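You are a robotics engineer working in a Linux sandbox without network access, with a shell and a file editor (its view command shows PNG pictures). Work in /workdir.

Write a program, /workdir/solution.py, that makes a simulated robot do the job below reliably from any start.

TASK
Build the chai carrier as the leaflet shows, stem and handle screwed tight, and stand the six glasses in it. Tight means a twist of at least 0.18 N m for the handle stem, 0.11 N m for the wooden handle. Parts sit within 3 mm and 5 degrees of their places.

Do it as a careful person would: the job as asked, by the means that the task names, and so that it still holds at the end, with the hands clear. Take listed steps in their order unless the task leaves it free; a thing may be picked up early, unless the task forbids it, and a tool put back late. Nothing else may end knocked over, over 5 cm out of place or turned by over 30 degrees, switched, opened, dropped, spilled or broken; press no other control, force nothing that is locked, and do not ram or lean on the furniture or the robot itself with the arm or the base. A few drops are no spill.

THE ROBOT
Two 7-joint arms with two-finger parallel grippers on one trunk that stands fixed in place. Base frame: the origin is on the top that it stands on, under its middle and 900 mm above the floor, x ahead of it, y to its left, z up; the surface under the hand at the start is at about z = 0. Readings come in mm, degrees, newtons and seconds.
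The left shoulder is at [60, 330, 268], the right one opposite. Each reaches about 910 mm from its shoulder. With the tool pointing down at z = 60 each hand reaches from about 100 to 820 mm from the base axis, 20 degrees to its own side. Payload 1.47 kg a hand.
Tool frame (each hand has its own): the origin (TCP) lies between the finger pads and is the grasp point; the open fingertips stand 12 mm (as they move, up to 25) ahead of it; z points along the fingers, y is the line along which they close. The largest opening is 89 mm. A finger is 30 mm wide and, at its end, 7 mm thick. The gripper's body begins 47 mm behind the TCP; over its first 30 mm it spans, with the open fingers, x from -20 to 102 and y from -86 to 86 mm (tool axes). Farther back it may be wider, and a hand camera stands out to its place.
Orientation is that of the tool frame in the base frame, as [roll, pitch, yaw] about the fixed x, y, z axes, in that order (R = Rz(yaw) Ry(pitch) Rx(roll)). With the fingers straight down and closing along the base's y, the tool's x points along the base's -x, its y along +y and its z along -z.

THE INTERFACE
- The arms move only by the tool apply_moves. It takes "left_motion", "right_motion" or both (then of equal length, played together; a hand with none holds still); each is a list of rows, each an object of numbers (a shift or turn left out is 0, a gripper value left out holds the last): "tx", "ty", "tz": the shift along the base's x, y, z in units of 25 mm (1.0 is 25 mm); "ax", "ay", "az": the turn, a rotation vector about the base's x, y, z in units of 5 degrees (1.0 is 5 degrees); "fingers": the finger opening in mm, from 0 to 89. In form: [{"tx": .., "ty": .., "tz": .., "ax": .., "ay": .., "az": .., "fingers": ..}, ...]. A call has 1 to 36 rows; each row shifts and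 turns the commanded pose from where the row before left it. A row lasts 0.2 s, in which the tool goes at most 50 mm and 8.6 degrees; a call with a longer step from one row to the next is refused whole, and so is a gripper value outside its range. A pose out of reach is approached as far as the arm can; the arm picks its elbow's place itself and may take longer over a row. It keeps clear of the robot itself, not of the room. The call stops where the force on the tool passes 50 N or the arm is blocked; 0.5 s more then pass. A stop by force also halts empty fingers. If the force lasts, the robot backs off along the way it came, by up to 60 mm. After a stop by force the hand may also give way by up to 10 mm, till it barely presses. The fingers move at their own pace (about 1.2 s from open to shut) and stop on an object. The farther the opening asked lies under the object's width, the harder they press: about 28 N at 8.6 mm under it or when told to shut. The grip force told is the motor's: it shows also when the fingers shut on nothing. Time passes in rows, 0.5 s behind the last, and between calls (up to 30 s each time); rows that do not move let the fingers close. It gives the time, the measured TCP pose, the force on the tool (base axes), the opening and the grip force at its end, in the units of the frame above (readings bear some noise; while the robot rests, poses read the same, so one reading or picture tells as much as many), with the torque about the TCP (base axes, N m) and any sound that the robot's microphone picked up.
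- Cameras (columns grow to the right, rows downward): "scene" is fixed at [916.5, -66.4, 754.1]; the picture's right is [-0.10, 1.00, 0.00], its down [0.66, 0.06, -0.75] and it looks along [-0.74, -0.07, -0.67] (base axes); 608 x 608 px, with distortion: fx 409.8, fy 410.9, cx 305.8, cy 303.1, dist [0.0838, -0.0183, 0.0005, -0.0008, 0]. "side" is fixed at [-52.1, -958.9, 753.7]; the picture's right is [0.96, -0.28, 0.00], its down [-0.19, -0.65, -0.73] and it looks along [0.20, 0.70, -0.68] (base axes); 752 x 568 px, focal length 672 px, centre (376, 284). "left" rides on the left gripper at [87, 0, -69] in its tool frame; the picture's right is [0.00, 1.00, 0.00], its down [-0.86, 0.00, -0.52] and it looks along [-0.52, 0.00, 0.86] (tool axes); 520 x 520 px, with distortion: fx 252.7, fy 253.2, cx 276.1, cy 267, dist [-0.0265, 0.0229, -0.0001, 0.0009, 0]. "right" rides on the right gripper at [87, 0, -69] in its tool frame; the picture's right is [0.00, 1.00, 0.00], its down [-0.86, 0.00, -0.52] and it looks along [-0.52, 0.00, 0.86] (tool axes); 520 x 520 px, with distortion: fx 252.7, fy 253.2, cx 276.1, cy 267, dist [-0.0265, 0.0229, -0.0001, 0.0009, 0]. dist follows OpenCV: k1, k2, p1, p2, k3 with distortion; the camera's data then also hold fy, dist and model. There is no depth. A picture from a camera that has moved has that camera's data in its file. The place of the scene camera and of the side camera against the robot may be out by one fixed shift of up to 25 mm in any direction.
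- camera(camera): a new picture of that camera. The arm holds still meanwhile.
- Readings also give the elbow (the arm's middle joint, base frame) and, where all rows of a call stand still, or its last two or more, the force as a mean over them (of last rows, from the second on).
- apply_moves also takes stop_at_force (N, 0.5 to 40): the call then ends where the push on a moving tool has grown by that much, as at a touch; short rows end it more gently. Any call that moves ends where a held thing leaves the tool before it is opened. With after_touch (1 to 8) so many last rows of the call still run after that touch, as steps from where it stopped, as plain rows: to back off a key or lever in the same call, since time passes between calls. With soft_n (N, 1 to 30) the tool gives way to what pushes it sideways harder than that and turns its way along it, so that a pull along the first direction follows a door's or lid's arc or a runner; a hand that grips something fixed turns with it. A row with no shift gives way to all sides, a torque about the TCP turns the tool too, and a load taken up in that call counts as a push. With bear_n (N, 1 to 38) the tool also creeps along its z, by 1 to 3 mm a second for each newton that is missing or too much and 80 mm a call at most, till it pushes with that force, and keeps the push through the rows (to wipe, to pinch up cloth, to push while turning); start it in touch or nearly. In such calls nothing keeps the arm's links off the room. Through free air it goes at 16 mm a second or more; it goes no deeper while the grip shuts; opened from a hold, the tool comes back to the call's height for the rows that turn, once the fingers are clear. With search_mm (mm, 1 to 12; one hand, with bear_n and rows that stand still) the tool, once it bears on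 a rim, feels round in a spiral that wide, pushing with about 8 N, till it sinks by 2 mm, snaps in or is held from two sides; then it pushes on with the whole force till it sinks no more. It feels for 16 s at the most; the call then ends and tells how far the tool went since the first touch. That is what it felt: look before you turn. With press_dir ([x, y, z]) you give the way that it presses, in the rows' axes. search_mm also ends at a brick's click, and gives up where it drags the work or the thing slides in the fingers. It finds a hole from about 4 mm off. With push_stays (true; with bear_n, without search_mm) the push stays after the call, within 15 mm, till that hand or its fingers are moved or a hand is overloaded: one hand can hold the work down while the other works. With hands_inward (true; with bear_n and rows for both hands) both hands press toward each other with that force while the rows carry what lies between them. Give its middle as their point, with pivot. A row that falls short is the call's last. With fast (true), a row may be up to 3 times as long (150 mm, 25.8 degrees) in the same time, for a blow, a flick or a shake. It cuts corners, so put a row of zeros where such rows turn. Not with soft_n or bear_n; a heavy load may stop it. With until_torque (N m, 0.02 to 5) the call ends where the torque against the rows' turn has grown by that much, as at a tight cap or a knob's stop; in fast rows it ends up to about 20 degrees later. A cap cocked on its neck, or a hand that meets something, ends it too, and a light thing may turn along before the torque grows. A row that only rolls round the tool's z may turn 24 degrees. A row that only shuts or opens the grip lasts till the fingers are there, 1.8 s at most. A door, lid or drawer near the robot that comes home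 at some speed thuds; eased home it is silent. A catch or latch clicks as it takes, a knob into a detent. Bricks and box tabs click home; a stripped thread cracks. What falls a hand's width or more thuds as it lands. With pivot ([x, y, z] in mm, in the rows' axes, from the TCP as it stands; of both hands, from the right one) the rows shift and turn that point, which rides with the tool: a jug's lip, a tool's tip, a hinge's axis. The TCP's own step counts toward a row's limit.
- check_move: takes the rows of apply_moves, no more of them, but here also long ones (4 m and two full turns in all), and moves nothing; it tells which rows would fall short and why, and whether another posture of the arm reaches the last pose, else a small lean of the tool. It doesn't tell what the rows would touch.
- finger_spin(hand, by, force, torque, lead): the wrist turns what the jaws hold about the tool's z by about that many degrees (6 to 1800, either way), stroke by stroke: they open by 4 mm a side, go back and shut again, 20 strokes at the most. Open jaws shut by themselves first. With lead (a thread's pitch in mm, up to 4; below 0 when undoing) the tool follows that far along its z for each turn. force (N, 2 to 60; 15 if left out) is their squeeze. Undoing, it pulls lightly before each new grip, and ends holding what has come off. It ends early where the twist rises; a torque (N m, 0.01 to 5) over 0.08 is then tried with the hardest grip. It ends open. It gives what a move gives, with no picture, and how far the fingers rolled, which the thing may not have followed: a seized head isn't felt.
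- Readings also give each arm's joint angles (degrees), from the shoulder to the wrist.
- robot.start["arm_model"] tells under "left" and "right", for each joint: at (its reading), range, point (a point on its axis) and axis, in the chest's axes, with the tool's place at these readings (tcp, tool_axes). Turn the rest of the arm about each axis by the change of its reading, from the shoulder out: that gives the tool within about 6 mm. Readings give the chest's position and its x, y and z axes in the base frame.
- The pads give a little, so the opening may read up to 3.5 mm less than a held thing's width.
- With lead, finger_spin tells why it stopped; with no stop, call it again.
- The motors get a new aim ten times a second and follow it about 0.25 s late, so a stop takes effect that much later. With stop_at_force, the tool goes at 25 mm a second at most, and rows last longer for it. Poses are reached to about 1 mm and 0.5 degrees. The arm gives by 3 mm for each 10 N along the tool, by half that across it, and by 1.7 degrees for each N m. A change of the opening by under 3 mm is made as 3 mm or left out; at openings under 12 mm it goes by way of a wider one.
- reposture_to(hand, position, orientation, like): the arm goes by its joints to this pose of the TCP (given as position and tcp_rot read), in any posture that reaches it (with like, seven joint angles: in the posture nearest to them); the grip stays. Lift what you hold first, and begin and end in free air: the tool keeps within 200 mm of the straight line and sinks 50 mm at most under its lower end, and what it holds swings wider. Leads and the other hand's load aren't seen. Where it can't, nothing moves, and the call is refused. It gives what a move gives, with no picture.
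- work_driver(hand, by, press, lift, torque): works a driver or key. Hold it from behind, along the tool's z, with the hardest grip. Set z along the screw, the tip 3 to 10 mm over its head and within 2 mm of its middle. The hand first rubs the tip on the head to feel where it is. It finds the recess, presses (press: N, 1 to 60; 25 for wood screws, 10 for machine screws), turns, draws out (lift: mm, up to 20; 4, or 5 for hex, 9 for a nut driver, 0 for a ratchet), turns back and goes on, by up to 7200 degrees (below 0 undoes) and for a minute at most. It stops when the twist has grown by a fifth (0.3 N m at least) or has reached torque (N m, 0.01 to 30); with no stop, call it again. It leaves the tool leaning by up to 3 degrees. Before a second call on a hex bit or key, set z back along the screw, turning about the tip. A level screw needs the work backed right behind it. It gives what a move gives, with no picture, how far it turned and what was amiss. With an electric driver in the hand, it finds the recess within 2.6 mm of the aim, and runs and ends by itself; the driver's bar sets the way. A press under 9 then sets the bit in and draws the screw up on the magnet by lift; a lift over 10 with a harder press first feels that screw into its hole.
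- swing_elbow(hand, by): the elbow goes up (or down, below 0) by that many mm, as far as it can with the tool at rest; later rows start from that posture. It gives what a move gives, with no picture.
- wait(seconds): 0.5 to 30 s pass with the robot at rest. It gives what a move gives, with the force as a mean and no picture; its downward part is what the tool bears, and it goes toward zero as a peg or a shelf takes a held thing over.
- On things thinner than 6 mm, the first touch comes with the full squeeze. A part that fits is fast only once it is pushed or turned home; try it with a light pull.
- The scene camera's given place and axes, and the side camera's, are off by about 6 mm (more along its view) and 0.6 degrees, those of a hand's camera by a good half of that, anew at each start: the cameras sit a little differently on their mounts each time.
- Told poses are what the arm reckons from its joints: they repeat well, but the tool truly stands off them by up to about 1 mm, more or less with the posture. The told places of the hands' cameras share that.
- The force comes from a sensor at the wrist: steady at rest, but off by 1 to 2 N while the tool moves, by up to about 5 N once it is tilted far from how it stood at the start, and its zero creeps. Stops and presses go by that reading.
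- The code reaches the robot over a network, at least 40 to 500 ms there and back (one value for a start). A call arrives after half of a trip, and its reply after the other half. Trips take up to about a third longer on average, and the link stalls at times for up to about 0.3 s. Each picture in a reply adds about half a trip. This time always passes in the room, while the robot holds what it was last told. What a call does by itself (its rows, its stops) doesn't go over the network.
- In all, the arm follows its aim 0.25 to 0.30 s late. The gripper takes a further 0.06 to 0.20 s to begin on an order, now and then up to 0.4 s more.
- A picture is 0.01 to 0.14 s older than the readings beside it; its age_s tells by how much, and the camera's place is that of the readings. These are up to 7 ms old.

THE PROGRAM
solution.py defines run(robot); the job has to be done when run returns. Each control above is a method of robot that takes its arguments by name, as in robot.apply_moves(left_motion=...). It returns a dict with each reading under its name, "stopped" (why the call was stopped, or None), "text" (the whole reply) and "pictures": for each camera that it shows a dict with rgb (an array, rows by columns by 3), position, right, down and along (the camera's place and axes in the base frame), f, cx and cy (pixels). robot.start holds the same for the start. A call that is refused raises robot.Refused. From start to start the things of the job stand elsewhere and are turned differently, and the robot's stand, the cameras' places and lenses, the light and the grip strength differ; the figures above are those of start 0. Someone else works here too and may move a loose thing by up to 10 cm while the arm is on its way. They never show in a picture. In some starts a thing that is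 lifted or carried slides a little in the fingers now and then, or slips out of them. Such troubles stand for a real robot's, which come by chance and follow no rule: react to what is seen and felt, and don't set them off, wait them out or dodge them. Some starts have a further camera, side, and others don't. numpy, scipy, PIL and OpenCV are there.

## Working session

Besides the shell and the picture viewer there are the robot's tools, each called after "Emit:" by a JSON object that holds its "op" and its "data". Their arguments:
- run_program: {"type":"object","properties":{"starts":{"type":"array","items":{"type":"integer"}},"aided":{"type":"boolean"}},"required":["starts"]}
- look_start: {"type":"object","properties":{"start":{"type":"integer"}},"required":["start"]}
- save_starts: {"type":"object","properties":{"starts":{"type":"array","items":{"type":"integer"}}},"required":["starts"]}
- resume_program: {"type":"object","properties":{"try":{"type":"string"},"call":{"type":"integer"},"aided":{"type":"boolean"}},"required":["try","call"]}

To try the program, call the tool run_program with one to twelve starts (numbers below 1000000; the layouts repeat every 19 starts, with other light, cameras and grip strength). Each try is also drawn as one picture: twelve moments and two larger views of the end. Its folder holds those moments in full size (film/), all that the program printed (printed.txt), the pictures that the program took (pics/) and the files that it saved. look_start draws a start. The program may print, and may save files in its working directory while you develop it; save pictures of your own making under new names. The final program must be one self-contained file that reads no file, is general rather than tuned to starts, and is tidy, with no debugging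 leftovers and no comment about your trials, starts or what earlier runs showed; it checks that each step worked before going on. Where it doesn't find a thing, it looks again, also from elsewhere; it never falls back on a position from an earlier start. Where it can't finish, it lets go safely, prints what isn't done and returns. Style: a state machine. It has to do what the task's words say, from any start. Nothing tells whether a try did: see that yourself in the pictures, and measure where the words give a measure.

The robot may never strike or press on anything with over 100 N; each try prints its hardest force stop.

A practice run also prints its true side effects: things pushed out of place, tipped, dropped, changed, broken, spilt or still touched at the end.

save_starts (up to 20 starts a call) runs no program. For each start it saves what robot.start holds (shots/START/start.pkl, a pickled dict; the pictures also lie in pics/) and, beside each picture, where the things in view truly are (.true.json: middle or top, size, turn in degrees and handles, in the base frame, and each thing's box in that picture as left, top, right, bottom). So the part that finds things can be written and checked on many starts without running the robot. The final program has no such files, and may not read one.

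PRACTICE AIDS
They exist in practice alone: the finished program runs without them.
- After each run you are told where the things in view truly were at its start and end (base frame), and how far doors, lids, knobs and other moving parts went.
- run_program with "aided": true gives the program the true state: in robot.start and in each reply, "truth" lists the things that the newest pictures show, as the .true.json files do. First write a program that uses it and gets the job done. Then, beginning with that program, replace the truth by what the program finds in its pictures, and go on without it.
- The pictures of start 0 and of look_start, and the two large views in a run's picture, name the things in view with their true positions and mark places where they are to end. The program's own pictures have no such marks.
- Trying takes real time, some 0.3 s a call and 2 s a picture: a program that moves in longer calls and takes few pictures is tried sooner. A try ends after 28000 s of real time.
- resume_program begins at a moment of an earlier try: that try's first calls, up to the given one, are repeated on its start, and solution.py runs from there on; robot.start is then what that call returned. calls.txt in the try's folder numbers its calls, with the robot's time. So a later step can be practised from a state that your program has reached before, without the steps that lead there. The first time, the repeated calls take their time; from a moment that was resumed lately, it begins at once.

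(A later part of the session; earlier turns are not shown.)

```bash
cd /workdir; cat src/g_eyes.py src/h_hands.py
```

```text
# ---------------------------------------------------------------- finding the things

CELL = 4
COUNTS = {'base': 1, 'rack': 1, 'handle': 1, 'stem': 1, 'pillar': 4, 'glass': 6}
# The least contrast along its outline for a sighting of a thing, and for a part that is looked for in its seat.
CONTRAST = {'base': .35, 'rack': .3, 'deck': .3, 'handle': .25, 'stem': .35, 'pillar': .33, 'glass': .2}
SEATED_CONTRAST = .16


def cells(x_low, x_high, y_low, y_high):
    x, y = np.meshgrid(np.arange(x_low, x_high, CELL), np.arange(y_low, y_high, CELL), indexing='ij')
    return np.stack([x, y, 0 * x], -1).astype(float)


def stances(kind):
    """The ways a thing may rest: its pose at the origin, the heights to look at, and the turns to try."""
    if kind in PLATES:
        top = SHAPES[kind][0].heights[1]
        return [(shift(z=foot), [foot + top], range(0, 180, 5)) for foot in ((20, 0) if kind == 'rack' else (0,))]
    if kind == 'handle':
        return [(shift(z=foot), [foot + 26], range(0, 180, 15)) for foot in (BOARD, 0)]
    foot = BOARD - 10 if kind == 'pillar' else 0
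    return [(shift(z=foot), {'pillar': [28, 50], 'stem': [12, 40, 68], 'glass': [20, 50, 78]}[kind], [0]),
            (lying(kind, (0, 0), 0), [LYING[kind][0]], range(0, 180 if kind == 'pillar' else 360, 15))]


def template(thing, height):
    """Weights that add up the evidence inside a thing's section and take off that round it."""
    half = CELL * (42 if thing.kind in PLATES else 16)
    grid = cells(-half, half + 1, -half, half + 1) + (height - .1) * UP
    distance = thing.distance(grid)
    inside, around = distance < 0, (distance > 3) & (distance < 13)
    if thing.kind in PLATES:
        rounds = norm((grid[:, :, None] - apply(thing.pose, PADS))[..., :2]).min(-1)
        inside, around = inside & (rounds > 28), around | (rounds < 22)
    return inside / inside.sum() - around / around.sum()


def candidates(kind, views, grid, count):
    """The likeliest poses of a kind of thing on the grid, well apart."""
    def section(height):
        evidence = seen = 0
        for view in views:
            pixels = view.project(grid + height * UP)
            weight = pick_out(view.open, pixels) / norm(grid - view.pose[:3, 3]) ** 4
            evidence, seen = evidence + weight * pick_out(view.evidence[SHAPES[kind][0].material], pixels), seen + weight
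        return evidence / np.maximum(seen, 1e-20)

    for stance, heights, turns in stances(kind):
        sections = [section(height) for height in heights]
        poses = [turn(z=angle) @ stance for angle in turns]
        scores = np.array([np.mean([cv2.filter2D(picture, -1, template(Thing(kind, pose), height))
                                    for picture, height in zip(sections, heights)], 0) for pose in poses])
        for _ in range(count):
            index, *cell = np.unravel_index(scores.argmax(), scores.shape)
            if scores.max() < .15:
                break
            yield shift(*grid[tuple(cell)]) @ poses[index]
            if kind in ('stem', 'glass') and len(poses) > 1:
                yield shift(*grid[tuple(cell)]) @ turn(z=180) @ poses[index]
            scores[:, norm(grid - grid[tuple(cell)]) < (24 if kind == 'pillar' else 44)] = 0


def collides(thing, others):
    """Whether a thing would be where another already is."""
    core = apply(thing.pose, np.linspace(.15, .85, 5)[:, None] * thing.points[:, 2].max() * UP)
    core = np.r_[core, core * (1, 1, 0) + 8 * UP]
    return any(other.distance(core).min() < (18 if thing.kind == 'glass' else 4) for other in others)


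class Eyes:
    def __init__(self, robot, world, arms):
        self.robot, self.world, self.arms = robot, world, arms
        self.calibrated = set()

    def look(self, arm):
        return View(self.robot.camera(camera=arm.name)['pictures'][arm.name], arm)

    def find(self, kind, views, count, known, grid=cells(-100, 560, -800, 640)):
        """Up to so many things of a kind that the views show, besides the known ones."""
        sightings = []
        for pose in candidates(kind, views, grid, count + 2):
            thing = Thing(kind, pose)
            if not collides(thing, known):
                near = sorted(views, key=lambda view: -view.edges(thing, 0)[4] / norm(view.pose[:3, 3] - thing.place))
                sightings.append(fit(thing, near[:4], (8, 4, 2, 2) if kind in PLATES else (5, 3, 2)))
        found = []
        for pose, score, seen in sorted(sightings, key=lambda sighting: -sighting.score):
            thing = Thing(kind, pose)
            if score > CONTRAST[kind] and seen > .6 and len(found) < count and not collides(thing, known + found):
                found.append(thing)
        return found

    def follow(self, views, thing, tolerance=12):
        """The pose of a thing that should be about where it was, or None if the views don't show it there."""
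        pose, score, seen = fit(thing, views, (7, 4, 2, 2))
        near = norm(Thing(thing.kind, pose).middle - thing.middle) < tolerance
        return pose if near and score > CONTRAST[thing.kind] and seen > .12 else None

    def calibrate(self, arm, views):
        """Finds how a hand's camera sits on its mount, from views of the base all round."""
        base = self.world.one('base')
        pose, score, _ = fit(base, [view for view in views if view.arm is arm], (14, 8, 4, 2, 2), mount=True)
        if score < .55:
            arm.mount = np.eye(4)
            raise Trouble(f'the {arm.name} camera does not show the base clearly')
        self.calibrated.add(arm)
        self.world.move(base, pose)

    def find_carrier(self, views):
        """Finds the base, and with it what is built in."""
        world = self.world
        if not world.all('base'):
            world.things += self.find('base', views, 1, [])
        elif not self.follow_carrier(views):
            base = world.one('base')
            for top in self.find(world.top().kind, views, 1, []):
                world.move(base, top.pose @ turn(z=180 * (top.pose[:, 0] @ base.pose[:, 0] < 0)))

    def follow_carrier(self, views):
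        pose = self.follow(views, self.world.top(), 20) if views else None
        if pose is not None:
            self.world.move(self.world.one('base'), pose)
        return pose is not None

    def find_built(self, views):
        """Takes note of parts that have come to rest in the seats now due."""
        world, kind = self.world, self.world.due()
        base = world.one('base')
        for seat in world.open_seats(kind) if kind else []:
            for angle in range(0, 180, 12 if kind == 'handle' else 180):
                trial = Thing(kind, base.pose @ shift(z=5 * (kind in TWISTS)) @ seat @ turn(z=angle))
                if self.shows(views, trial):
                    trial.seat = inverse(base.pose) @ trial.pose
                    world.things.append(trial)
                    break

    def shows(self, views, part):
        """Whether the views show a part right at its pose on the carrier."""
        part = Thing('brim', part.pose) if part.kind == 'glass' else part
        views = [view for view in views if view.edges(part, 0)[4] > .5]
        if not views:
            return False
        if part.kind == 'rack':
            pose, score, _ = fit(part, views, spread=(3, 3, 8, 3, 3, 1))
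        else:
            pose, score, _ = fit(part, views, (3, 2, 2), (2, 2, 0, 0, 0, 4))
        return score > SEATED_CONTRAST and norm(apply(pose - part.pose, part.points)).max() < 4.5

    def find_parts(self, views):
        """Finds all loose parts anew; returns whether none is missing."""
        world = self.world
        self.find_built(views)
        stands = world.all('rest') + world.all('board')
        known = world.carrier() + self.arms[0].trunk
        for kind in list(COUNTS)[1:]:
            missing = COUNTS[kind] - sum(thing.kind == kind for thing in known)
            known += self.find(kind, views, missing, known) if missing else []
        parts = [thing for thing in known if thing.kind in COUNTS]
        if not stands:
            stands += [Thing('rest', thing.pose @ shift(z=-20)) for thing in parts if thing.kind == 'rack']
            stands += [Thing('board', shift(*thing.place[:2]) @ turn(z=90)) for thing in parts
                       if thing.kind in ('pillar', 'handle')]
            world.edge = max(thing.middle[0] for thing in parts) + 25
        world.things = parts + stands
        return len(parts) == sum(COUNTS.values())

    def newcomers(self, view, place):
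        """Takes note of glasses that now stand near a place; returns whether there are any."""
        grid = cells(place[0] - 160, place[0] + 160, place[1] - 160, place[1] + 160)
        found = self.find('glass', [view], 2, self.world.things + self.arms[0].trunk, grid)
        found = [glass for glass in found if glass.upright and glass.place[0] < self.world.edge + 20
                 and fit(glass, [view], (2,)).score > .3]
        self.world.things += found
        return bool(found)

    def inspect(self, arm):
        """Looks whether the rack has tipped or slid in the fingers, and takes note of it."""
        view, held = self.look(arm), arm.pose @ arm.hold
        pose, score, _ = max((fit(Thing('rack', arm.pose @ turn(y=tip) @ arm.hold), [view], (12, 6, 2, 2),
                                  (5, 2, 5, 1, 8, 2), arm.pose) for tip in (0, -12, 12)), key=lambda seen: seen.score)
        if score > .25 and norm(apply(pose - held, arm.load.points)).mean() > 3.5:
            arm.hold = inverse(arm.pose) @ pose


# ---------------------------------------------------------------- handling the things

PITCH = 1.25  # of both threads
ROUND_ABOUT = [shift(*place) for place in 1.2 * np.r_[[(0, 0, 0)], circle(6), 2 * circle(12)]]
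TURNED_ABOUT = [turn(z=angle) for angle in (0, .4, -.4, .8, -.8)] + ROUND_ABOUT[1:7]
# How far above its seat each part meets a hole or a stud, and how it feels its way in there.
ENTRIES = {'pillar': [(10, ROUND_ABOUT)], 'rack': [(22, ROUND_ABOUT), (10, TURNED_ABOUT)],
           'stem': [(16, ROUND_ABOUT)], 'handle': [(12, ROUND_ABOUT)]}


class Hands:
    """Picking, placing, inserting and screwing, each checked by sight or by feel."""

    def __init__(self, world, eyes, planner):
        self.world, self.eyes, self.planner = world, eyes, planner

    def hover(self, arm, stations):
        """Brings the hand over the first of the stations that the arm can go down to."""
        arm.other.park()
        for station in stations[:6]:
            with suppress(Refusal):
                arm.travel(station.posture, station.hover)
                if arm.reaches(station.pose):
                    return station
            arm.barred.append(station.posture)
        raise Trouble(f'the {arm.name} hand cannot get there')

    def grasp(self, thing, plan):
        arm, grip = plan.arm, plan.grip
        arm.move(grip.opening)
        station = self.hover(arm, plan.picks)
        on_thing = inverse(thing.pose) @ station.pose
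        view = self.eyes.look(arm)
        seen = self.eyes.follow([view], thing)
        if seen is None:
            raise Trouble(f'the {thing.kind} is not where it was')
        self.world.move(thing, seen)
        if self.eyes.newcomers(view, thing.place):
            raise Trouble(f'a glass has been moved next to the {thing.kind}')
        pose = seen @ on_thing
        arm.move(shift(z=station.hover[2, 3] - pose[2, 3]) @ pose, shift(z=42) @ pose)
        arm.move(pose, pace=5, stop_at_force=7)
        x, _, z = (inverse(arm.pose) @ pose)[:3, 3]
        arm.move(0 if grip.width < 20 else grip.width - 10)
        if abs(arm.opening - grip.width) > 5:
            raise Trouble(f'the fingers have no proper grip on the {thing.kind}')
        arm.load, arm.grip, arm.hold = thing, grip, shift(x, 0, z) @ inverse(grip.pose)

    def pick(self, thing, plan):
        arm = plan.arm
        self.grasp(thing, plan)
        thing.seat = None
        arm.move(shift(z=20) @ arm.aim, pace=6)
        arm.move(arm.raised(HANDLING[thing.kind].hover))

    def carry(self, arm, targets, onto=None):
        """Brings the load over the best of the (cost, pose) targets, on the table or on a thing; returns that pose."""
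        for _ in range(4):
            frame = onto.pose if onto else np.eye(4)
            stations = self.planner.places(arm, arm.load, arm.grip._replace(pose=inverse(arm.hold)),
                                           [(cost, frame @ pose) for cost, pose in targets])
            target = self.hover(arm, stations).pose @ arm.hold
            if not arm.holds():
                raise Trouble(f'the {arm.load.kind} has left the fingers')
            if arm.load.kind == 'rack':  # it fills the camera's view
                return inverse(frame) @ target
            view = self.eyes.look(arm)
            if onto and not self.eyes.follow_carrier([view]):
                raise Trouble('the carrier is not where it was')
            if not self.eyes.newcomers(view, target[:3, 3]):
                return inverse(frame) @ target
        raise Trouble(f'no place stays free for the {arm.load.kind}')

    def release(self, arm, pose, seat=None):
        thing = arm.load
        arm.load, thing.seat = None, seat
        self.world.move(thing, pose)
        arm.move(arm.grip.opening, shift(z=24) @ arm.aim, pace=8)
        arm.move(arm.raised(HANDLING[thing.kind].hover))

    def lower(self, arm, pose):
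        """Lowers the load till it touches; returns how far the hand then is above its place for the pose."""
        down = pose @ inverse(arm.hold)
        arm.move(shift(z=arm.aim[2, 3] - down[2, 3]) @ down, shift(z=min(48, arm.aim[2, 3] - down[2, 3])) @ down)
        arm.glide(shift(z=8) @ down, pace=5, stop_at_force=3) or arm.glide(shift(z=-6) @ down, pace=2, stop_at_force=3)
        height = (arm.pose - down)[2, 3]
        if not arm.holds():
            raise Trouble(f'the {arm.load.kind} has left the fingers')
        if height > 24:
            raise Trouble(f'the {arm.load.kind} met something on its way down')
        return height

    def set_down(self, arm, pose, seat=None):
        self.lower(arm, pose)
        self.release(arm, pose, seat)

    def gauge(self, arm, pose):
        """Touches the load down beside the pose at which it enters, to learn how far it has slid in the fingers."""
        if arm.load.kind == 'rack':
            self.eyes.inspect(arm)
        slid = self.lower(arm, shift(*9 * arm.aim[:3, 1]) @ pose)
        if slid < -5:
            raise Trouble(f'the {arm.load.kind} finds nothing beneath it')
        arm.hold = shift(*-slid * arm.aim[2, :3]) @ arm.hold
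        arm.move(shift(z=3) @ arm.aim)

    def enter(self, arm, pose, depth, offsets):
        """Pecks round about where the load goes in, so far above its pose; returns that pose as felt, or None."""
        push, torque = arm.push, arm.torque

        def touches():
            return arm.push - push > 3 or norm(arm.torque - torque) > .15

        for offset in offsets:
            entry = shift(z=depth) @ pose @ offset @ inverse(arm.hold)
            arm.move(shift(z=2.5) @ entry, shift(z=-3) @ entry, pace=1.5)
            if not touches():
                return pose @ offset
            arm.move(shift(z=5.5) @ arm.aim)
            if touches():
                break
        return None

    def insert(self, arm, pose):
        """Enters the load stage by stage, and anew if it has slid on the way; returns its pose as felt."""
        stages = ENTRIES[arm.load.kind]
        for _ in range(3):
            self.gauge(arm, shift(z=stages[0][0]) @ pose)
            felt = pose
            for depth, offsets in stages:
                felt = None if felt is None else self.enter(arm, felt, depth, offsets)
            if felt is not None:
                return felt
            arm.move(shift(z=40) @ arm.aim, pace=8)
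        raise Trouble(f'the {arm.load.kind} does not go in')

    def push_home(self, arm, pose, seat=None):
        free = arm.push
        arm.move(shift(z=-.8) @ pose @ inverse(arm.hold), pace=3)
        if arm.push - free > 12:
            raise Trouble(f'the {arm.load.kind} sticks on its way in')
        self.release(arm, pose, seat)

    def put_back(self, arm):
        """Puts the load down where it came from, or else on a free spot."""
        thing = arm.load
        arm.move(arm.raised(max(arm.aim[2, 3], HANDLING[thing.kind].hover)), pace=10)
        targets = [(0, pose) for pose in thing.likenesses(thing.pose)]
        if thing.kind not in ('base', 'rack'):
            targets += self.planner.standing_spots(thing, extra=200)
        pose = self.carry(arm, targets)
        if thing.kind == 'pillar' and thing.upright and norm(pose[:3, 3] - thing.place) < 1:
            self.push_home(arm, self.insert(arm, pose))
        else:
            self.set_down(arm, pose)

    def set_aside(self, thing, avoid=()):
        """Moves a thing to a handier spot, or else what is in the way of that."""
        for _ in range(3):
            plan = thing.kind not in ('base', 'rack') and self.planner.relay(thing, avoid)
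            if plan:
                self.pick(thing, plan)
                self.set_down(plan.arm, self.carry(plan.arm, plan.targets))
                return
            hindrance = thing.kind not in ('base', 'rack') and self.planner.hindrance(thing, self.planner.relay, avoid)
            if not hindrance:
                break
            thing, avoid = hindrance[0], [*avoid, *hindrance[1]]
        raise Trouble(f'no grip moves the {thing.kind}')

    def make_room(self, thing, targets, leans):
        """Helps a thing that can't be taken to its targets as matters stand."""
        self.set_aside(*self.planner.hindrance(thing, self.planner.plan, targets, leans) or [thing])

    def slide_base(self, pose):
        """Takes the base by its stud and moves it just above the table."""
        base = self.world.one('base')
        targets = [(0, pose) for pose in base.likenesses(pose)]
        plan = self.planner.plan(base, targets)
        if not plan:
            return self.make_room(base, targets, LEANS)
        arm, move = plan.arm, pose @ inverse(base.pose)
        self.grasp(base, plan)
        try:
            arm.move(shift(z=6) @ arm.aim, pace=3)
            arm.move(move @ arm.aim, pace=10)
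            arm.glide(shift(z=-9) @ arm.aim, pace=2, stop_at_force=5)
        finally:
            self.release(arm, pose)

    def screw(self, arm):
        """Turns the part in the fingers down its thread, stroke by stroke, till the twist says that it is tight."""
        part, base = arm.load, self.world.one('base')
        bar, wanted = part.kind == 'handle', 1.4 * TWISTS[part.kind]
        axis, free, resumed = arm.aim[:2, 3], arm.torque[2], part.turned != 0

        def centred():
            return shift(*axis, arm.aim[2, 3]) @ tool(heading(-arm.aim[:, 0]))

        def roll(angle, twist, **options):
            before = arm.pose
            stopped = arm.glide(*rolled(arm.aim, angle, PITCH), twist=twist, **options)
            angle = (heading(before[:, 0]) - heading(arm.pose[:, 0]) + 30) % 360 - 30
            part.turned += angle
            part.seat = part.seat @ turn(z=-angle)
            part.pose = base.pose @ part.seat
            return stopped

        for _ in range(24):
            stroke = min(arm.roll_room(1) - 30, 180 if bar else 270)
            brisk = part.turned + stroke < 3 * 360 and not resumed
            if stroke > 0 and roll(stroke, 20 if brisk else 8, until_torque=.52 * wanted + .02 * bar):
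                for _ in range(10):
                    roll(3, 1)
                    if arm.torque[2] - free > wanted:
                        if part.turned < 2.5 * 360:
                            raise Trouble(f'the {part.kind} jams before it is down')
                        part.tight = True
                        return
            top = shift(z=32 * bar) @ centred()
            back = rolled(top, -180 if bar else -min(arm.roll_room(-1), 285))
            arm.move(arm.grip.opening, centred(), top, *back, shift(z=-32 * bar) @ back[-1], twist=23)
            free = arm.torque[2]
            arm.move(arm.grip.width - 10)
            if not arm.holds():
                raise Trouble(f'the fingers have lost the {part.kind}')
        raise Trouble(f'the {part.kind} does not get tight')
```

```bash
cd /workdir; cat src/i_job.py; cat dev/x_log.py; cat dev/tr.sh; cat build.sh
```

```text
# ---------------------------------------------------------------- the job

class Job:
    """The state machine. Each state does one piece of work and names the next state."""

    MOST_TROUBLES = 14
    MOST_STEPS = 90

    def __init__(self, robot):
        self.world, readings = World(), dict(robot.start)
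        self.arms = right, left = [Arm(robot, name, readings, self.world) for name in ('right', 'left')]
        right.other, left.other = left, right
        self.eyes = Eyes(robot, self.world, self.arms)
        self.planner = Planner(self.world, self.arms)
        self.hands = Hands(self.world, self.eyes, self.planner)
        self.troubles = []

    def run(self):
        state = self.survey
        for _ in range(self.MOST_STEPS):
            try:
                state = state()
            except Trouble as trouble:
                self.troubles.append(str(trouble))
                state = self.recover
            if state is None:
                return
            if len(self.troubles) > self.MOST_TROUBLES:
                break
        self.give_up()

    # Helpers

    def next_step(self):
        kind = self.world.due()
        if kind in TWISTS and self.world.built(kind):
            return self.screw_tight
        return {'pillar': self.fit_part, 'rack': self.fit_part, 'stem': self.start_thread, 'glass': self.stand_glass,
                'handle': self.start_thread, None: self.verify}[kind]

    def view_from(self, arm, choices):
        """A view from the cheapest of the (cost, pose) choices that the arm reaches, as a list of one or none."""
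        costs, poses = zip(*choices)
        stations = arm.stations(poses, np.array(costs), arm.bulk(89), [], 0)
        return [self.eyes.look(arm)] if stations and self.hands.hover(arm, stations) else []

    def sweep(self, arm, x):
        """Views of the arm's side of the table from high up."""
        return [view for y in ((380, 170, -40) if arm.shoulder[1] > 0 else (-540, -330, -110))
                for view in self.view_from(arm, [(cost, shift(x, y, 380) @ tool(yaw, lean)) for cost, yaw, lean in
                                                 ((0, 0, 15), (5, 20, 15), (5, -20, 15), (10, 180, 22))])]

    def circle_base(self, arm):
        """Three views of the base with the hand turned all round."""
        x, y, _ = self.world.one('base').place
        stations = arm.stations([shift(np.clip(x, 250, 330), y, 240) @ tool(yaw) for yaw in range(0, 360, 15)], 0,
                                arm.bulk(89), [], 0)
        self.hands.hover(arm, sorted(stations, key=lambda station: station.cost + .3 * abs(
            station.posture[6] - 120 * np.sign(arm.shoulder[1]))))
        views, step = [self.eyes.look(arm)], min(arm.roll_room(1) / 2, 120)
        for _ in range(2):
            arm.move(*rolled(arm.aim, step), twist=23)
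            views.append(self.eyes.look(arm))
        return views

    def fetch(self, kind, seats, leans=LEANS):
        """Brings a loose part over one of the seats: the arm and that seat, or None if it had to make room first."""
        base = self.world.one('base')
        parts = sorted(self.world.loose(kind), key=lambda part: (not part.upright, norm(part.place - base.place)))
        if not parts:
            raise Trouble(f'no loose {kind} was found')
        seats = [(0, pose) for seat in seats for pose in parts[0].likenesses(seat)]
        targets = [(0, base.pose @ seat) for _, seat in seats]
        ready = [part for part in parts if part.upright or kind == 'pillar']
        for part in ready:
            plan = self.planner.plan(part, targets, leans)
            if plan:
                if kind == 'rack':
                    self.hands.hover(plan.arm, plan.places)
                    self.confirm([self.eyes.look(plan.arm)])
                self.hands.pick(part, plan)
                return plan.arm, self.hands.carry(plan.arm, seats, base)
        if ready:
            self.hands.make_room(ready[0], targets, leans)
        else:
            self.hands.set_aside(parts[0])
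        return None

    def confirm(self, views, *parts):
        """Checks that the carrier is in its place, and the parts in their seats."""
        if not self.eyes.follow_carrier(views):
            raise Trouble('the carrier is not where it was')
        for part in parts:
            if not self.eyes.shows(views, part):
                part.seat = None
                raise Trouble(f'the {part.kind} does not show in its seat')

    # States

    def survey(self):
        """Looks the table over with both hands, again from elsewhere if something is missing."""
        views = []
        for x in 330, 230:
            for arm in self.arms[::-1]:
                views += self.sweep(arm, x)
                self.eyes.find_carrier(views)
                if arm not in self.eyes.calibrated and self.world.all('base'):
                    views += self.circle_base(arm)
                    self.eyes.calibrate(arm, views)
            if len(self.eyes.calibrated) == 2 and self.eyes.find_parts(views):
                break
        return self.next_step() if self.world.built('pillar') else self.clear_site

    def clear_site(self):
        """Sees to it that all seats on the base are in reach, and stands the stem up while there is room for that."""
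        pose, in_way = self.planner.site()
        lying_stems = [stem for stem in self.world.loose('stem') if not stem.upright]
        if in_way:
            self.hands.set_aside(in_way[0], [Thing('base', pose)])
        elif not np.allclose(pose, self.world.one('base').pose, atol=.01):
            self.hands.slide_base(pose)
        elif lying_stems:
            self.hands.set_aside(lying_stems[0])
        else:
            return self.next_step()
        return self.clear_site

    def fit_part(self):
        """Sets a pillar in its hole, or the rack on the pillars."""
        kind = self.world.due()
        brought = self.fetch(kind, self.world.open_seats(kind))
        if brought:
            arm, seat = brought
            part = arm.load
            self.hands.push_home(arm, self.hands.insert(arm, self.world.one('base').pose @ seat), seat)
            self.confirm([self.eyes.look(arm)], part)
        return self.next_step()

    def start_thread(self):
        """Sets the stem or the handle on its stud, so that the handle will end along the carrier."""
        kind = self.world.due()
        brought = self.fetch(kind, [seat @ turn(z=-8) for seat in self.world.open_seats(kind)], leans=(0,))
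        if brought:
            arm, seat = brought
            pose = self.hands.insert(arm, self.world.one('base').pose @ seat)
            arm.glide(pose @ inverse(arm.hold), pace=1, stop_at_force=4)
            arm.load.seat = seat
            self.world.move(arm.load, pose)
            if norm((arm.hold @ arm.grip.pose)[:3, 3]) > 4:
                self.hands.release(arm, shift(z=5) @ pose, seat)
        return self.next_step()

    def screw_tight(self):
        part = self.world.one(self.world.due())
        arm = next((arm for arm in self.arms if arm.load is part), None)
        if arm is None:
            plan = self.planner.plan(part, [(0, pose) for pose in part.likenesses(part.pose)], leans=(0,))
            if not plan:
                raise Trouble(f'no grip turns the {part.kind}')
            self.hands.grasp(part, plan)
            arm = plan.arm
        try:
            self.hands.screw(arm)
        finally:
            self.hands.release(arm, part.pose, part.seat)
        return self.next_step()

    def stand_glass(self):
        seats = self.world.open_seats('glass')
        middle = [seat for seat in seats if seat[0, 3] == 0]
        brought = self.fetch('glass', middle or seats)
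        if brought:
            arm, seat = brought
            glass = arm.load
            self.hands.set_down(arm, self.world.one('base').pose @ seat, seat)
            self.confirm([self.eyes.look(arm)], glass)
        return self.next_step()

    def verify(self):
        """Looks the finished carrier over and takes the hands away."""
        self.confirm([view for arm in self.arms for view in self.sweep(arm, 330)], *self.world.built('glass'))
        for arm in self.arms:
            arm.park()
        print('The chai carrier is built and the six glasses stand in it.')

    def recover(self):
        """Frees and raises the hands after a trouble."""
        for arm in self.arms:
            if arm.load and arm.holds() and arm.load.seat is None:
                self.hands.put_back(arm)
            arm.load = None
            if arm.aim[2, 3] < 200:
                arm.move(min(arm.opening + 10, 89), shift(z=24) @ arm.aim, pace=8)
                arm.move(arm.raised(240))
        return self.survey

    def give_up(self):
        """Lets go of what the hands hold, on whatever is below, and tells what is left."""
        for arm in self.arms:
            try:
                if arm.load:
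                    arm.glide(arm.raised(10), pace=5, stop_at_force=4)
                    arm.glide(arm.grip.opening)
                    arm.load = None
                arm.glide(arm.raised(max(arm.aim[2, 3], 250)), pace=15)
            except Trouble as trouble:
                self.troubles.append(str(trouble))
        left = [f'{kind} ({len(self.world.open_seats(kind))})' for kind in SEATS if self.world.open_seats(kind)]
        left += [f'tightening the {kind}' for kind in TWISTS if not any(part.tight for part in self.world.built(kind))]
        print('Not done:', ', '.join(left) or 'parking the arms')
        print('Last troubles:', '; '.join(self.troubles[-3:]))


def run(robot):
    Job(robot).run()
# ---- development logging (never in the final file)
import pickle, time, traceback
np.set_printoptions(precision=1,suppress=True,linewidth=200)
KINDS={'carrier base':'base','glass rack':'rack','brass pillar':'pillar','chai glass':'glass','handle stem':'stem','wooden handle':'handle'}
LOG=open('log.txt','w',buffering=1); J=[None]; N=[0]; TRUTH=[[]]; SEEN={}; T0=time.time()
def log(*a): print('%6.1f'%J[0].arms[0].readings['clock'],*a,file=LOG)
def desc(x):
    if isinstance(x,Thing): return f'{x.kind}{x.middle.round(0)}'
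    if isinstance(x,Arm): return x.name
    if isinstance(x,Plan): return f'plan({x.cost:.0f},{x.arm.name},g{x.grip.cost:.0f})'
    if isinstance(x,np.ndarray) and x.shape==(4,4): return f'{x[:3,3]}'
    if isinstance(x,(str,int,float,bool,np.floating,np.bool_)) or x is None: return str(round(x,1) if isinstance(x,float) else x)
    return ''
def trace(cls,name,after=None,before=True):
    f=getattr(cls,name)
    def g(s,*a,**k):
        if before: log(name,*[desc(x) for x in a])
        try: r=f(s,*a,**k)
        except Trouble as t:
            if not getattr(t,'told',0): t.told=1; log('TROUBLE in',name,':',t)
            raise
        if after: after(s,r,*a)
        return r
    setattr(cls,name,g)
for n in 'survey clear_site fit_part start_thread screw_tight stand_glass verify recover give_up'.split(): trace(Job,n)
for n in 'put_back set_aside slide_base'.split(): trace(Hands,n)
def true_of(kind,c):
    ts=[t for t in TRUTH[0] if KINDS[t['name']]==kind]
    return min(ts,key=lambda t:norm(t['centre']-c)) if ts else None
def cmp(thing,pose=None):
    th=Thing(thing.kind,thing.pose if pose is None else pose); t=true_of(th.kind,th.middle)
    return '' if not t else f"true-est {t['centre']-th.middle} yaw {t['yaw']} est {heading(th.pose[:,0]):.1f} tilt {t['tilt']}"
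trace(Hands,'grasp',lambda s,r,thing,plan: log('  grasped w',plan.arm.opening,'hold',plan.arm.hold[:3,3],'F',plan.arm.read('wrist_force'),'q',plan.arm.posture))
trace(Hands,'insert',lambda s,r,arm,pose,*a: log('  inserted off',(r-pose)[:2,3],'F',arm.read('wrist_force'),'T',arm.readings[arm.name+'_torque']),False)
trace(Hands,'lower',lambda s,r,arm,pose: log('  lowered %.1f'%r,'SLID' if abs(r)>2.5 else '',(arm.pose@arm.hold-pose)[:2,3],'F',arm.read('wrist_force')),False)
trace(Eyes,'follow',lambda s,r,views,thing,*a: log('  follow',desc(thing),'LOST' if r is None else ('moved %s '%(r-thing.pose)[:2,3]+cmp(thing,r)),'score %.2f seen %.2f'%LAST[0][1:]),False)
trace(Eyes,'shows',lambda s,r,views,thing: (r or len(views)==1 or thing.seat is not None) and log('  shows',desc(thing),r,'score %.2f'%LAST[0].score,(LAST[0].pose-thing.pose)[:3,3],cmp(thing)),False)
def _insp(s,r,a):
    th=Thing(a.load.kind,a.pose@a.hold); t=true_of(th.kind,th.middle)
    d=None if not t else (t['centre']-th.middle)@a.pose[:3,:3]
    log('  inspect',a.hold[:3,3],'w',a.opening,'true-est(tool)',d,'tilt',t and t['tilt'],'est tilt %.1f'%np.degrees(np.arccos(min(1,th.pose[2,2]))),'MISSED' if t and norm(d)>3.5 else '')
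trace(Eyes,'inspect',_insp,False)
trace(Hands,'enter',lambda s,r,arm,pose,*a: (r is None or norm((r-pose)[:2,3])>.1 or abs(r-pose).max()>.001) and log('  PECKS',None if r is None else (r-pose)[:2,3]),False)
trace(Eyes,'newcomers',lambda s,r,*a: r and log('  NEWCOMER',desc(s.world.things[-1]),cmp(s.world.things[-1])),False)
trace(Eyes,'find_parts',lambda s,r,*a: log('  parts',r,*[desc(t)+'*'*(t.seat is not None)+'_'*(not t.upright) for t in s.world.things if t.kind in COUNTS]),False)
LAST=[Sighting(np.eye(4),0,0)]; _fit=fit
def fit(*a,**k): LAST[0]=_fit(*a,**k); return LAST[0]
def _look(s,arm):
    r=s.robot.camera(camera=arm.name); d=dict(r['pictures'][arm.name]); TRUTH[0]=[t for t in r.get('truth') or [] if t['name'] in KINDS]
    tag=[f.name for f in traceback.extract_stack() if f.name in('sweep','circle_base','grasp','carry','inspect','fetch','fit_part','stand_glass')][-1]; tag={'fit_part':'confirm','stand_glass':'confirm'}.get(tag,tag)
    d.update(truth=r.get('truth'),tool=arm.pose,w=arm.opening,arm=arm.name,load=arm.load and arm.load.kind,hold=arm.hold,mount=arm.mount,
             world=[(t.kind,t.pose,t.seat) for t in s.world.things],clock=arm.readings['clock'])
    pickle.dump(d,open(f'p{N[0]:03d}_{tag}.pkl','wb'))
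    if tag not in('sweep','circle_base'): log('  picture',N[0],tag)
    N[0]+=1; return View(r['pictures'][arm.name],arm)
Eyes.look=_look
_call=Arm.call; CALLS=open('moves.txt','w',buffering=1)
def _c(s,control,**k):
    try: r=_call(s,control,**k)
    except Refusal as t: log('  REFUSED',t,s.name,s.posture,'->',np.array(k.get('like',[])),'other',s.other.posture); raise
    R=s.readings; snd=[l for l in R['text'].split('\n') if 'sound' in l or 'heard' in l]
    print('%6.1f'%R['clock'],control,s.name,len(k.get(s.name+'_motion',[])),{x:k[x] for x in k if x in('stop_at_force','until_torque')},s.pose[:3,3],'w',s.opening,'F',s.read('wrist_force'),'T',R[s.name+'_torque'],'q',s.posture,(r or '')[:70],snd or '',file=CALLS)
    if snd or r and not(set(k)&{'stop_at_force','until_torque'}) or r and 'left the' in r: log('  EVENT',control,r,snd,s.pose[:3,3])
    return r
Arm.call=_c
_screw=Hands.screw
def _s(s,arm):
    p=arm.load; y=heading(p.seat[:,0])
    try: _screw(s,arm)
    finally: log('  screwed',p.kind,'turned %.0f'%p.turned,'yaw %.0f -> %.0f'%(y,heading(p.seat[:,0])),'T',arm.readings[arm.name+'_torque'],'z',arm.pose[2,3])
Hands.screw=_s
def run(robot):
    j=J[0]=Job(robot)
    try: j.run()
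    finally: log('END troubles',len(j.troubles),'real %.0f cpu %.0f'%(time.time()-T0,time.process_time())); print('troubles',len(j.troubles))
Job.MOST_TROUBLES=4
_next=Job.next_step
def _n(s):
    if s.arms[0].readings['clock']>1500: s.troubles+=['dev time limit']*9
    return _next(s)
Job.next_step=_n
#!/bin/bash
# tr.sh RUN: the events of each start
for d in $(ls -d /workdir/runs/$1_* | sort -V); do echo "== $(basename $d)"; grep "TROUBLE\|NEWCOMER\|EVENT\|END\|ORACLE\|SLID\|PECKS\|MISSED\|screwed\|set_aside\|slide_base\|put_back\|parts False" $d/log.txt | cut -c1-${2:-150}; echo "   refusals: $(grep -c REFUSED $d/log.txt)"; done
#!/bin/bash
# build.sh [extra dev files]: concatenates the parts into solution.py
cd /workdir; cat src/*.py "$@" > solution.py; python -m pyflakes solution.py 2>/dev/null; wc -l solution.py
```

```bash
cd /workdir; for s in 97 103 99; do echo == $s; grep -n "screwed\|start_thread" runs/026_start$s/log.txt | cut -c1-160; done
```

```text
== 97
90: 370.9 start_thread
100: 465.9   screwed stem turned 1449 yaw 112 -> 103 T [0.03, -0.04, 0.28] z 132.8
167: 646.6 start_thread
178: 774.1   screwed handle turned 1464 yaw -8 -> -32 T [0.02, 0.07, 0.16] z 174.1
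== 103
91: 337.5 start_thread
101: 424.9   screwed stem turned 1451 yaw 127 -> 116 T [0.01, 0.09, 0.27] z 132.7
178: 640.8 start_thread
188: 752.0   screwed handle turned 1450 yaw -8 -> -18 T [0.02, 0.09, 0.18] z 171.5
== 99
86: 406.6 start_thread
96: 510.8   screwed stem turned 1456 yaw 157 -> 141 T [-0.06, 0.02, 0.25] z 132.5
173: 791.2 start_thread
184: 920.3   screwed handle turned 1433 yaw -8 -> -1 T [-0.03, -0.06, 0.16] z 172.6
```

```bash
cd /workdir; ls runs/026_start97 | grep -v pkl | head; cat runs/026_start97/printed.txt | tail -20; ls runs/026_start97/film
```

```text
calls.txt
film
film.png
log.txt
moves.txt
pics
printed.txt
solution.py
The chai carrier is built and the six glasses stand in it.
troubles 0
00_0s.png
01_42s.png
02_69s.png
03_111s.png
04_160s.png
05_201s.png
06_279s.png
07_345s.png
08_480s.png
09_660s.png
10_732s.png
11_818s.png
```

```bash
cd /workdir; for s in 97 99; do echo == $s; sed -n '/start_thread/,$p' runs/026_start$s/log.txt | tail -22 | cut -c1-170 | head -14; done; awk '$1>670 && $1<780' runs/026_start97/moves.txt | cut -c1-150
```

```text
== 97
 646.6   shows glass[ 258. -315.   59.] True score 0.72 [-0.5  1.5  0. ] true-est [1.2 0.9 0.5] yaw -24.0 est 59.7 tilt 0
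 646.6 start_thread
 646.6 grasp handle[ 379. -602.   32.] plan(29,right,g0)
 651.9   picture 53 grasp
 651.9   follow handle[ 379. -602.   32.] moved [-1.7  1.7] true-est [ 1.4 -1.3  0. ] yaw 0.0 est 0.5 tilt 0 score 0.66 seen 1.00
 658.7   grasped w 24.1 hold [-0.3  0.  31.1] F [-0.3 -0.3  0.5] q [-38.5   9.3  -2.  139.9   0.9  30.9 138.4]
 664.7   picture 54 carry
 664.7   follow deck[ 302. -237.   31.] moved [0.3 1. ]  score 0.52 seen 0.77
 670.9   lowered -0.4  [ 0.3 -0.3] F [-0.1  0.1  0.4]
 688.4   PECKS [ 0.9 -0.7]
 688.4   inserted off [ 0.9 -0.7] F [ 1.1 -1.2  0.1] T [-0.01, 0.02, 0.01]
 689.6 screw_tight
 774.1   screwed handle turned 1464 yaw -8 -> -32 T [0.02, 0.07, 0.16] z 174.1
 777.1 verify
== 99
 791.2   shows glass[ 158. -162.   59.] True score 0.39 [-0.9 -0.8  0. ] true-est [-1.7 -0.5  0.5] yaw 38.0 est -76.4 tilt 0
 791.2 start_thread
 791.2 grasp handle[ 430. -453.   32.] plan(34,right,g0)
 799.7   picture 59 grasp
 799.7   follow handle[ 430. -453.   32.] moved [1.3 0.9] true-est [-1.8 -0.4  0. ] yaw 0.0 est -0.5 tilt 0 score 0.62 seen 1.00
 807.2   grasped w 24.0 hold [ 0.2  0.  30.5] F [-0.4  0.3  0.1] q [-16.    5.5  -2.1 145.4   0.7  29.3 161.7]
 814.9   picture 60 carry
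 814.9   follow deck[204. -85.  31.] moved [-0.2 -1.3]  score 0.52 seen 0.79
 821.7   lowered 2.0  [0.3 0.5] F [-0.1  0.2  0.1]
 828.7   PECKS [0.2 1.2]
 828.7   inserted off [0.2 1.2] F [-0.6  0.5 -0.8] T [0.0, -0.04, -0.02]
 830.6 screw_tight
 920.3   screwed handle turned 1433 yaw -8 -> -1 T [-0.03, -0.06, 0.16] z 172.6
 923.8 verify
 670.9 apply_moves right 7 {'stop_at_force': 3} [ 293.9 -235.3  182.7] w 24.1 F [-0.1  0.1  0.4] T [-0.03, 0.01, 0.0] q [ 19.6 -43.7   2.5 160.7   1.8
 671.9 apply_moves right 1 {} [ 293.5 -235.4  185.6] w 24.1 F [-0.3 -0.2 -0.4] T [0.01, -0.04, 0.0] q [ 19.5 -44.    2.5 160.4   1.8  63.6 118.8]  
 674.6 apply_moves right 10 {} [ 302.5 -235.9  182.7] w 24.1 F [-3.  -0.9  7. ] T [-0.06, 0.09, -0.01] q [ 19.  -41.6   2.2 159.6   1.5  61.9 118.3]  
 675.5 apply_moves right 1 {} [ 301.8 -236.4  185. ] w 24.1 F [ 0.1 -0.1 -0.4] T [0.0, 0.01, 0.0] q [ 18.9 -41.9   2.2 159.4   1.5  62.4 118.2]  
 677.4 apply_moves right 5 {} [ 302.6 -234.5  182.7] w 24.1 F [-3.  -1.2  6.9] T [-0.05, 0.05, -0.01] q [ 19.  -41.4   2.5 159.5   1.7  61.8 118.4]  
 678.4 apply_moves right 1 {} [ 302.  -234.9  184.7] w 24.1 F [ 0.3 -0.1 -0.5] T [0.0, 0.04, 0.0] q [ 18.9 -41.7   2.5 159.3   1.7  62.3 118.3]  
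 680.2 apply_moves right 5 {} [ 301.4 -235.   182.7] w 24.1 F [-2.6 -1.1  6.6] T [-0.03, 0.05, 0.0] q [ 18.9 -41.8   2.6 159.7   1.8  61.9 118.3]  
 681.1 apply_moves right 1 {} [ 300.8 -235.4  184.8] w 24.1 F [-0.1 -0.4 -0.4] T [0.04, -0.02, 0.01] q [ 18.8 -42.1   2.5 159.6   1.8  62.5 118.2]  
 682.9 apply_moves right 5 {} [ 300.8 -236.3  182.8] w 24.1 F [-3.  -1.5  7. ] T [0.0, 0.07, -0.01] q [ 18.7 -42.    2.5 159.9   1.8  62.  118. ]  
 683.9 apply_moves right 1 {} [ 300.9 -236.4  184.4] w 24.1 F [ 0.1 -0.3 -0.2] T [0.04, 0.02, 0.0] q [ 18.6 -42.1   2.5 159.6   1.8  62.4 118. ]  
 685.6 apply_moves right 5 {} [ 302.6 -237.3  181.6] w 24.1 F [ 2.4 -2.3  3.1] T [-0.06, -0.06, -0.01] q [ 18.4 -41.9   2.6 160.    1.6  61.5 117.9]  
 686.6 apply_moves right 1 {} [ 301.  -236.9  184.2] w 24.1 F [ 0.2 -0.1 -0.6] T [0.01, 0.03, 0.0] q [ 18.5 -42.1   2.6 159.6   1.8  62.4 117.8]  
 688.4 apply_moves right 5 {} [ 303.5 -237.3  179.2] w 24.1 F [ 1.1 -1.2  0.1] T [-0.01, 0.02, 0.01] q [ 18.3 -41.2   2.6 160.    1.7  61.1 117.7]  
 689.6 apply_moves right 9 {'stop_at_force': 4} [ 303.6 -237.2  178.7] w 24.1 F [ 0.8 -0.5 -0.6] T [-0.02, 0.01, 0.01] q [ 18.2 -41.1   2.6 160.    1.
 691.0 apply_moves right 3 {'until_torque': 0.10008} [ 303.4 -237.1  179.2] w 24.1 F [ 1.1 -1.  -0.6] T [-0.03, -0.01, -0.01] q [ 10.8 -41.5   9.4 159
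 695.2 apply_moves right 15 {} [ 302.7 -237.1  178.6] w 44.0 F [ 0.  -0.2  0. ] T [0.01, 0.01, 0.0] q [ 53.6 -47.1 -30.3 159.  -24.1  66.   -9.5]  
 696.8 apply_moves right 1 {} [ 303.6 -237.7  178.7] w 24.1 F [ 2.9 -2.6  0.1] T [-0.04, -0.03, 0.0] q [ 53.5 -47.1 -30.2 159.  -24.2  66.   -9.4]  
 699.4 apply_moves right 9 {'until_torque': 0.10008} [ 304.4 -236.   178.4] w 24.1 F [5.5 2.5 0.1] T [0.08, -0.16, 0.03] q [ 17.1 -41.    3.5 160.1   
 704.0 apply_moves right 15 {} [ 303.1 -236.7  178.1] w 44.0 F [ 0.  -0.1  0.1] T [0.0, 0.0, 0.01] q [ 59.5 -49.6 -35.3 158.5 -28.5  68.  -20.2]  
 705.5 apply_moves right 1 {} [ 303.8 -237.1  178.5] w 24.1 F [ 2.6 -1.3  0.1] T [-0.03, -0.07, 0.01] q [ 59.4 -49.6 -35.2 158.5 -28.6  67.9 -20.1]  
 708.3 apply_moves right 9 {'until_torque': 0.10008} [ 304.3 -236.7  177.7] w 24.1 F [ 5.  -2.   0.8] T [-0.02, -0.09, 0.03] q [ 19.6 -40.9   1.2 160.
 712.9 apply_moves right 15 {} [ 303.1 -236.6  176.9] w 44.0 F [-0.2 -0.1  0.1] T [0.0, -0.03, 0.0] q [ 61.7 -50.7 -37.2 158.5 -30.4  68.8 -18.5]  
 714.5 apply_moves right 1 {} [ 303.8 -237.2  177.1] w 24.1 F [ 2.4 -1.3  0.1] T [-0.02, -0.05, 0.01] q [ 61.6 -50.8 -37.1 158.6 -30.6  68.7 -18.4]  
 717.1 apply_moves right 9 {'until_torque': 0.10008} [ 304.  -236.8  176.5] w 24.1 F [ 5.5 -2.4  0.1] T [-0.04, 0.02, 0.03] q [ 22.2 -41.1  -1.4 160.4
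 721.7 apply_moves right 15 {} [ 302.9 -237.1  176.3] w 44.0 F [ 0.2 -0.3 -0.1] T [0.03, 0.03, 0.0] q [ 64.3 -52.3 -39.4 158.4 -32.4  70.  -16.6]  
 723.2 apply_moves right 1 {} [ 303.6 -237.6  176.4] w 24.1 F [ 3.  -1.5 -0.2] T [0.0, 0.02, 0.0] q [ 64.2 -52.3 -39.4 158.4 -32.6  70.  -16.5]  
 726.0 apply_moves right 9 {'until_torque': 0.10008} [ 304.1 -236.4  176. ] w 24.1 F [ 5.9  2.3 -0.1] T [0.12, -0.03, -0.02] q [ 24.5 -40.9  -3.6 160.
 730.6 apply_moves right 15 {} [ 302.9 -237.5  175.5] w 44.0 F [ 0.1 -0.2 -0.2] T [0.01, 0.02, 0.0] q [ 66.4 -53.7 -41.2 158.2 -34.3  71.1 -15. ]  
 732.2 apply_moves right 1 {} [ 303.5 -237.2  175.5] w 24.1 F [ 2.5 -1.4 -0.3] T [0.0, -0.01, 0.01] q [ 66.4 -53.6 -41.2 158.2 -34.4  71.  -14.9]  
 734.7 apply_moves right 9 {'until_torque': 0.10008} [ 304.1 -236.6  174.9] w 24.1 F [ 3.   0.4 -0.1] T [0.0, 0.0, 0.02] q [ 27.3 -41.   -6.4 160.5  -
 738.9 apply_moves right 15 {} [ 302.8 -237.   174.1] w 44.0 F [ 0.1  0.  -0.1] T [0.0, 0.02, 0.0] q [ 69.6 -55.7 -43.8 158.  -36.8  72.6 -12.8]  
 740.4 apply_moves right 1 {} [ 303.7 -237.1  174.5] w 24.1 F [ 2.6 -1.3  0. ] T [-0.02, -0.02, 0.0] q [ 69.5 -55.7 -43.8 158.  -36.9  72.6 -12.8]  
 746.0 apply_moves right 24 {'until_torque': 0.10008} [ 303.8 -236.8  174. ] w 24.1 F [4.2 1.6 0. ] T [0.08, -0.15, 0.03] q [ 29.9 -41.1  -8.8 160.5  
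 750.6 apply_moves right 15 {} [ 302.9 -237.1  174.9] w 44.0 F [ 0.3 -0.5  0.1] T [0.05, 0.05, 0.0] q [ 72.1 -57.8 -45.5 157.7 -38.8  74.5 -10.8]  
 752.3 apply_moves right 1 {} [ 303.6 -237.2  174.6] w 24.1 F [ 2.6 -1.1 -0.1] T [-0.04, 0.01, 0.01] q [ 72.1 -57.7 -45.4 157.8 -39.   74.4 -10.8]  
 757.9 apply_moves right 24 {'until_torque': 0.10008} [ 303.6 -236.7  174.1] w 24.1 F [ 4.6  1.9 -0.2] T [0.07, -0.01, 0.03] q [ 32.6 -41.5 -11.3 160.
 762.5 apply_moves right 15 {} [ 302.5 -237.1  174.6] w 44.0 F [ 0.2 -0.4  0.1] T [0.05, 0.02, 0.0] q [ 74.6 -60.  -47.2 157.5 -40.8  76.3  -9. ]  
 764.1 apply_moves right 1 {} [ 303.4 -237.7  174.8] w 24.1 F [ 2.4 -1.5  0.1] T [0.01, -0.05, 0.01] q [ 74.5 -60.  -47.1 157.5 -40.9  76.3  -9. ]  
 770.0 apply_moves right 24 {'until_torque': 0.10008} [ 303.9 -236.7  174.1] w 24.1 F [ 0.3 -0.3  0.7] T [0.04, 0.01, -0.1] q [ 35.1 -41.8 -14.  160.4
 771.4 apply_moves right 3 {} [ 303.9 -236.7  174.1] w 24.1 F [ 0.4 -0.6  0.2] T [0.02, 0.03, 0.13] q [ 34.5 -41.7 -13.3 160.4  -9.8  60.7 144.6]  
 772.7 apply_moves right 3 {} [ 303.9 -236.7  174.1] w 24.1 F [0.1 0.1 0.3] T [0.01, 0.03, 0.14] q [ 33.7 -41.7 -12.6 160.5  -9.2  60.5 147. ]  
 774.1 apply_moves right 3 {} [ 303.9 -236.7  174.1] w 24.1 F [ 0.6 -0.6  0.4] T [0.02, 0.07, 0.16] q [ 32.8 -41.6 -11.7 160.5  -8.6  60.4 149.8]  
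 776.0 apply_moves right 4 {} [ 303.2 -236.7  198.5] w 44.0 F [ 0.2 -0.1  0. ] T [0.0, 0.04, 0.0] q [ 32.6 -43.3 -10.7 157.4  -7.8  65.3 149.6]  
 777.1 apply_moves right 2 {} [ 303.5 -236.8  230.6] w 44.0 F [-0.1 -0.2 -0.1] T [0.01, -0.01, 0.0] q [ 33.7 -44.7 -10.7 152.9  -7.6  71.2 150.1]  
 779.5 reposture_to right 0 {} [ 330.2 -540.5  380.2] w 44.0 F [-0.1  0.   0. ] T [-0.04, -0.01, 0.03] q [-31.8 -14.5  -0.2 105.7  -7.8 101.7 147.4]  
```

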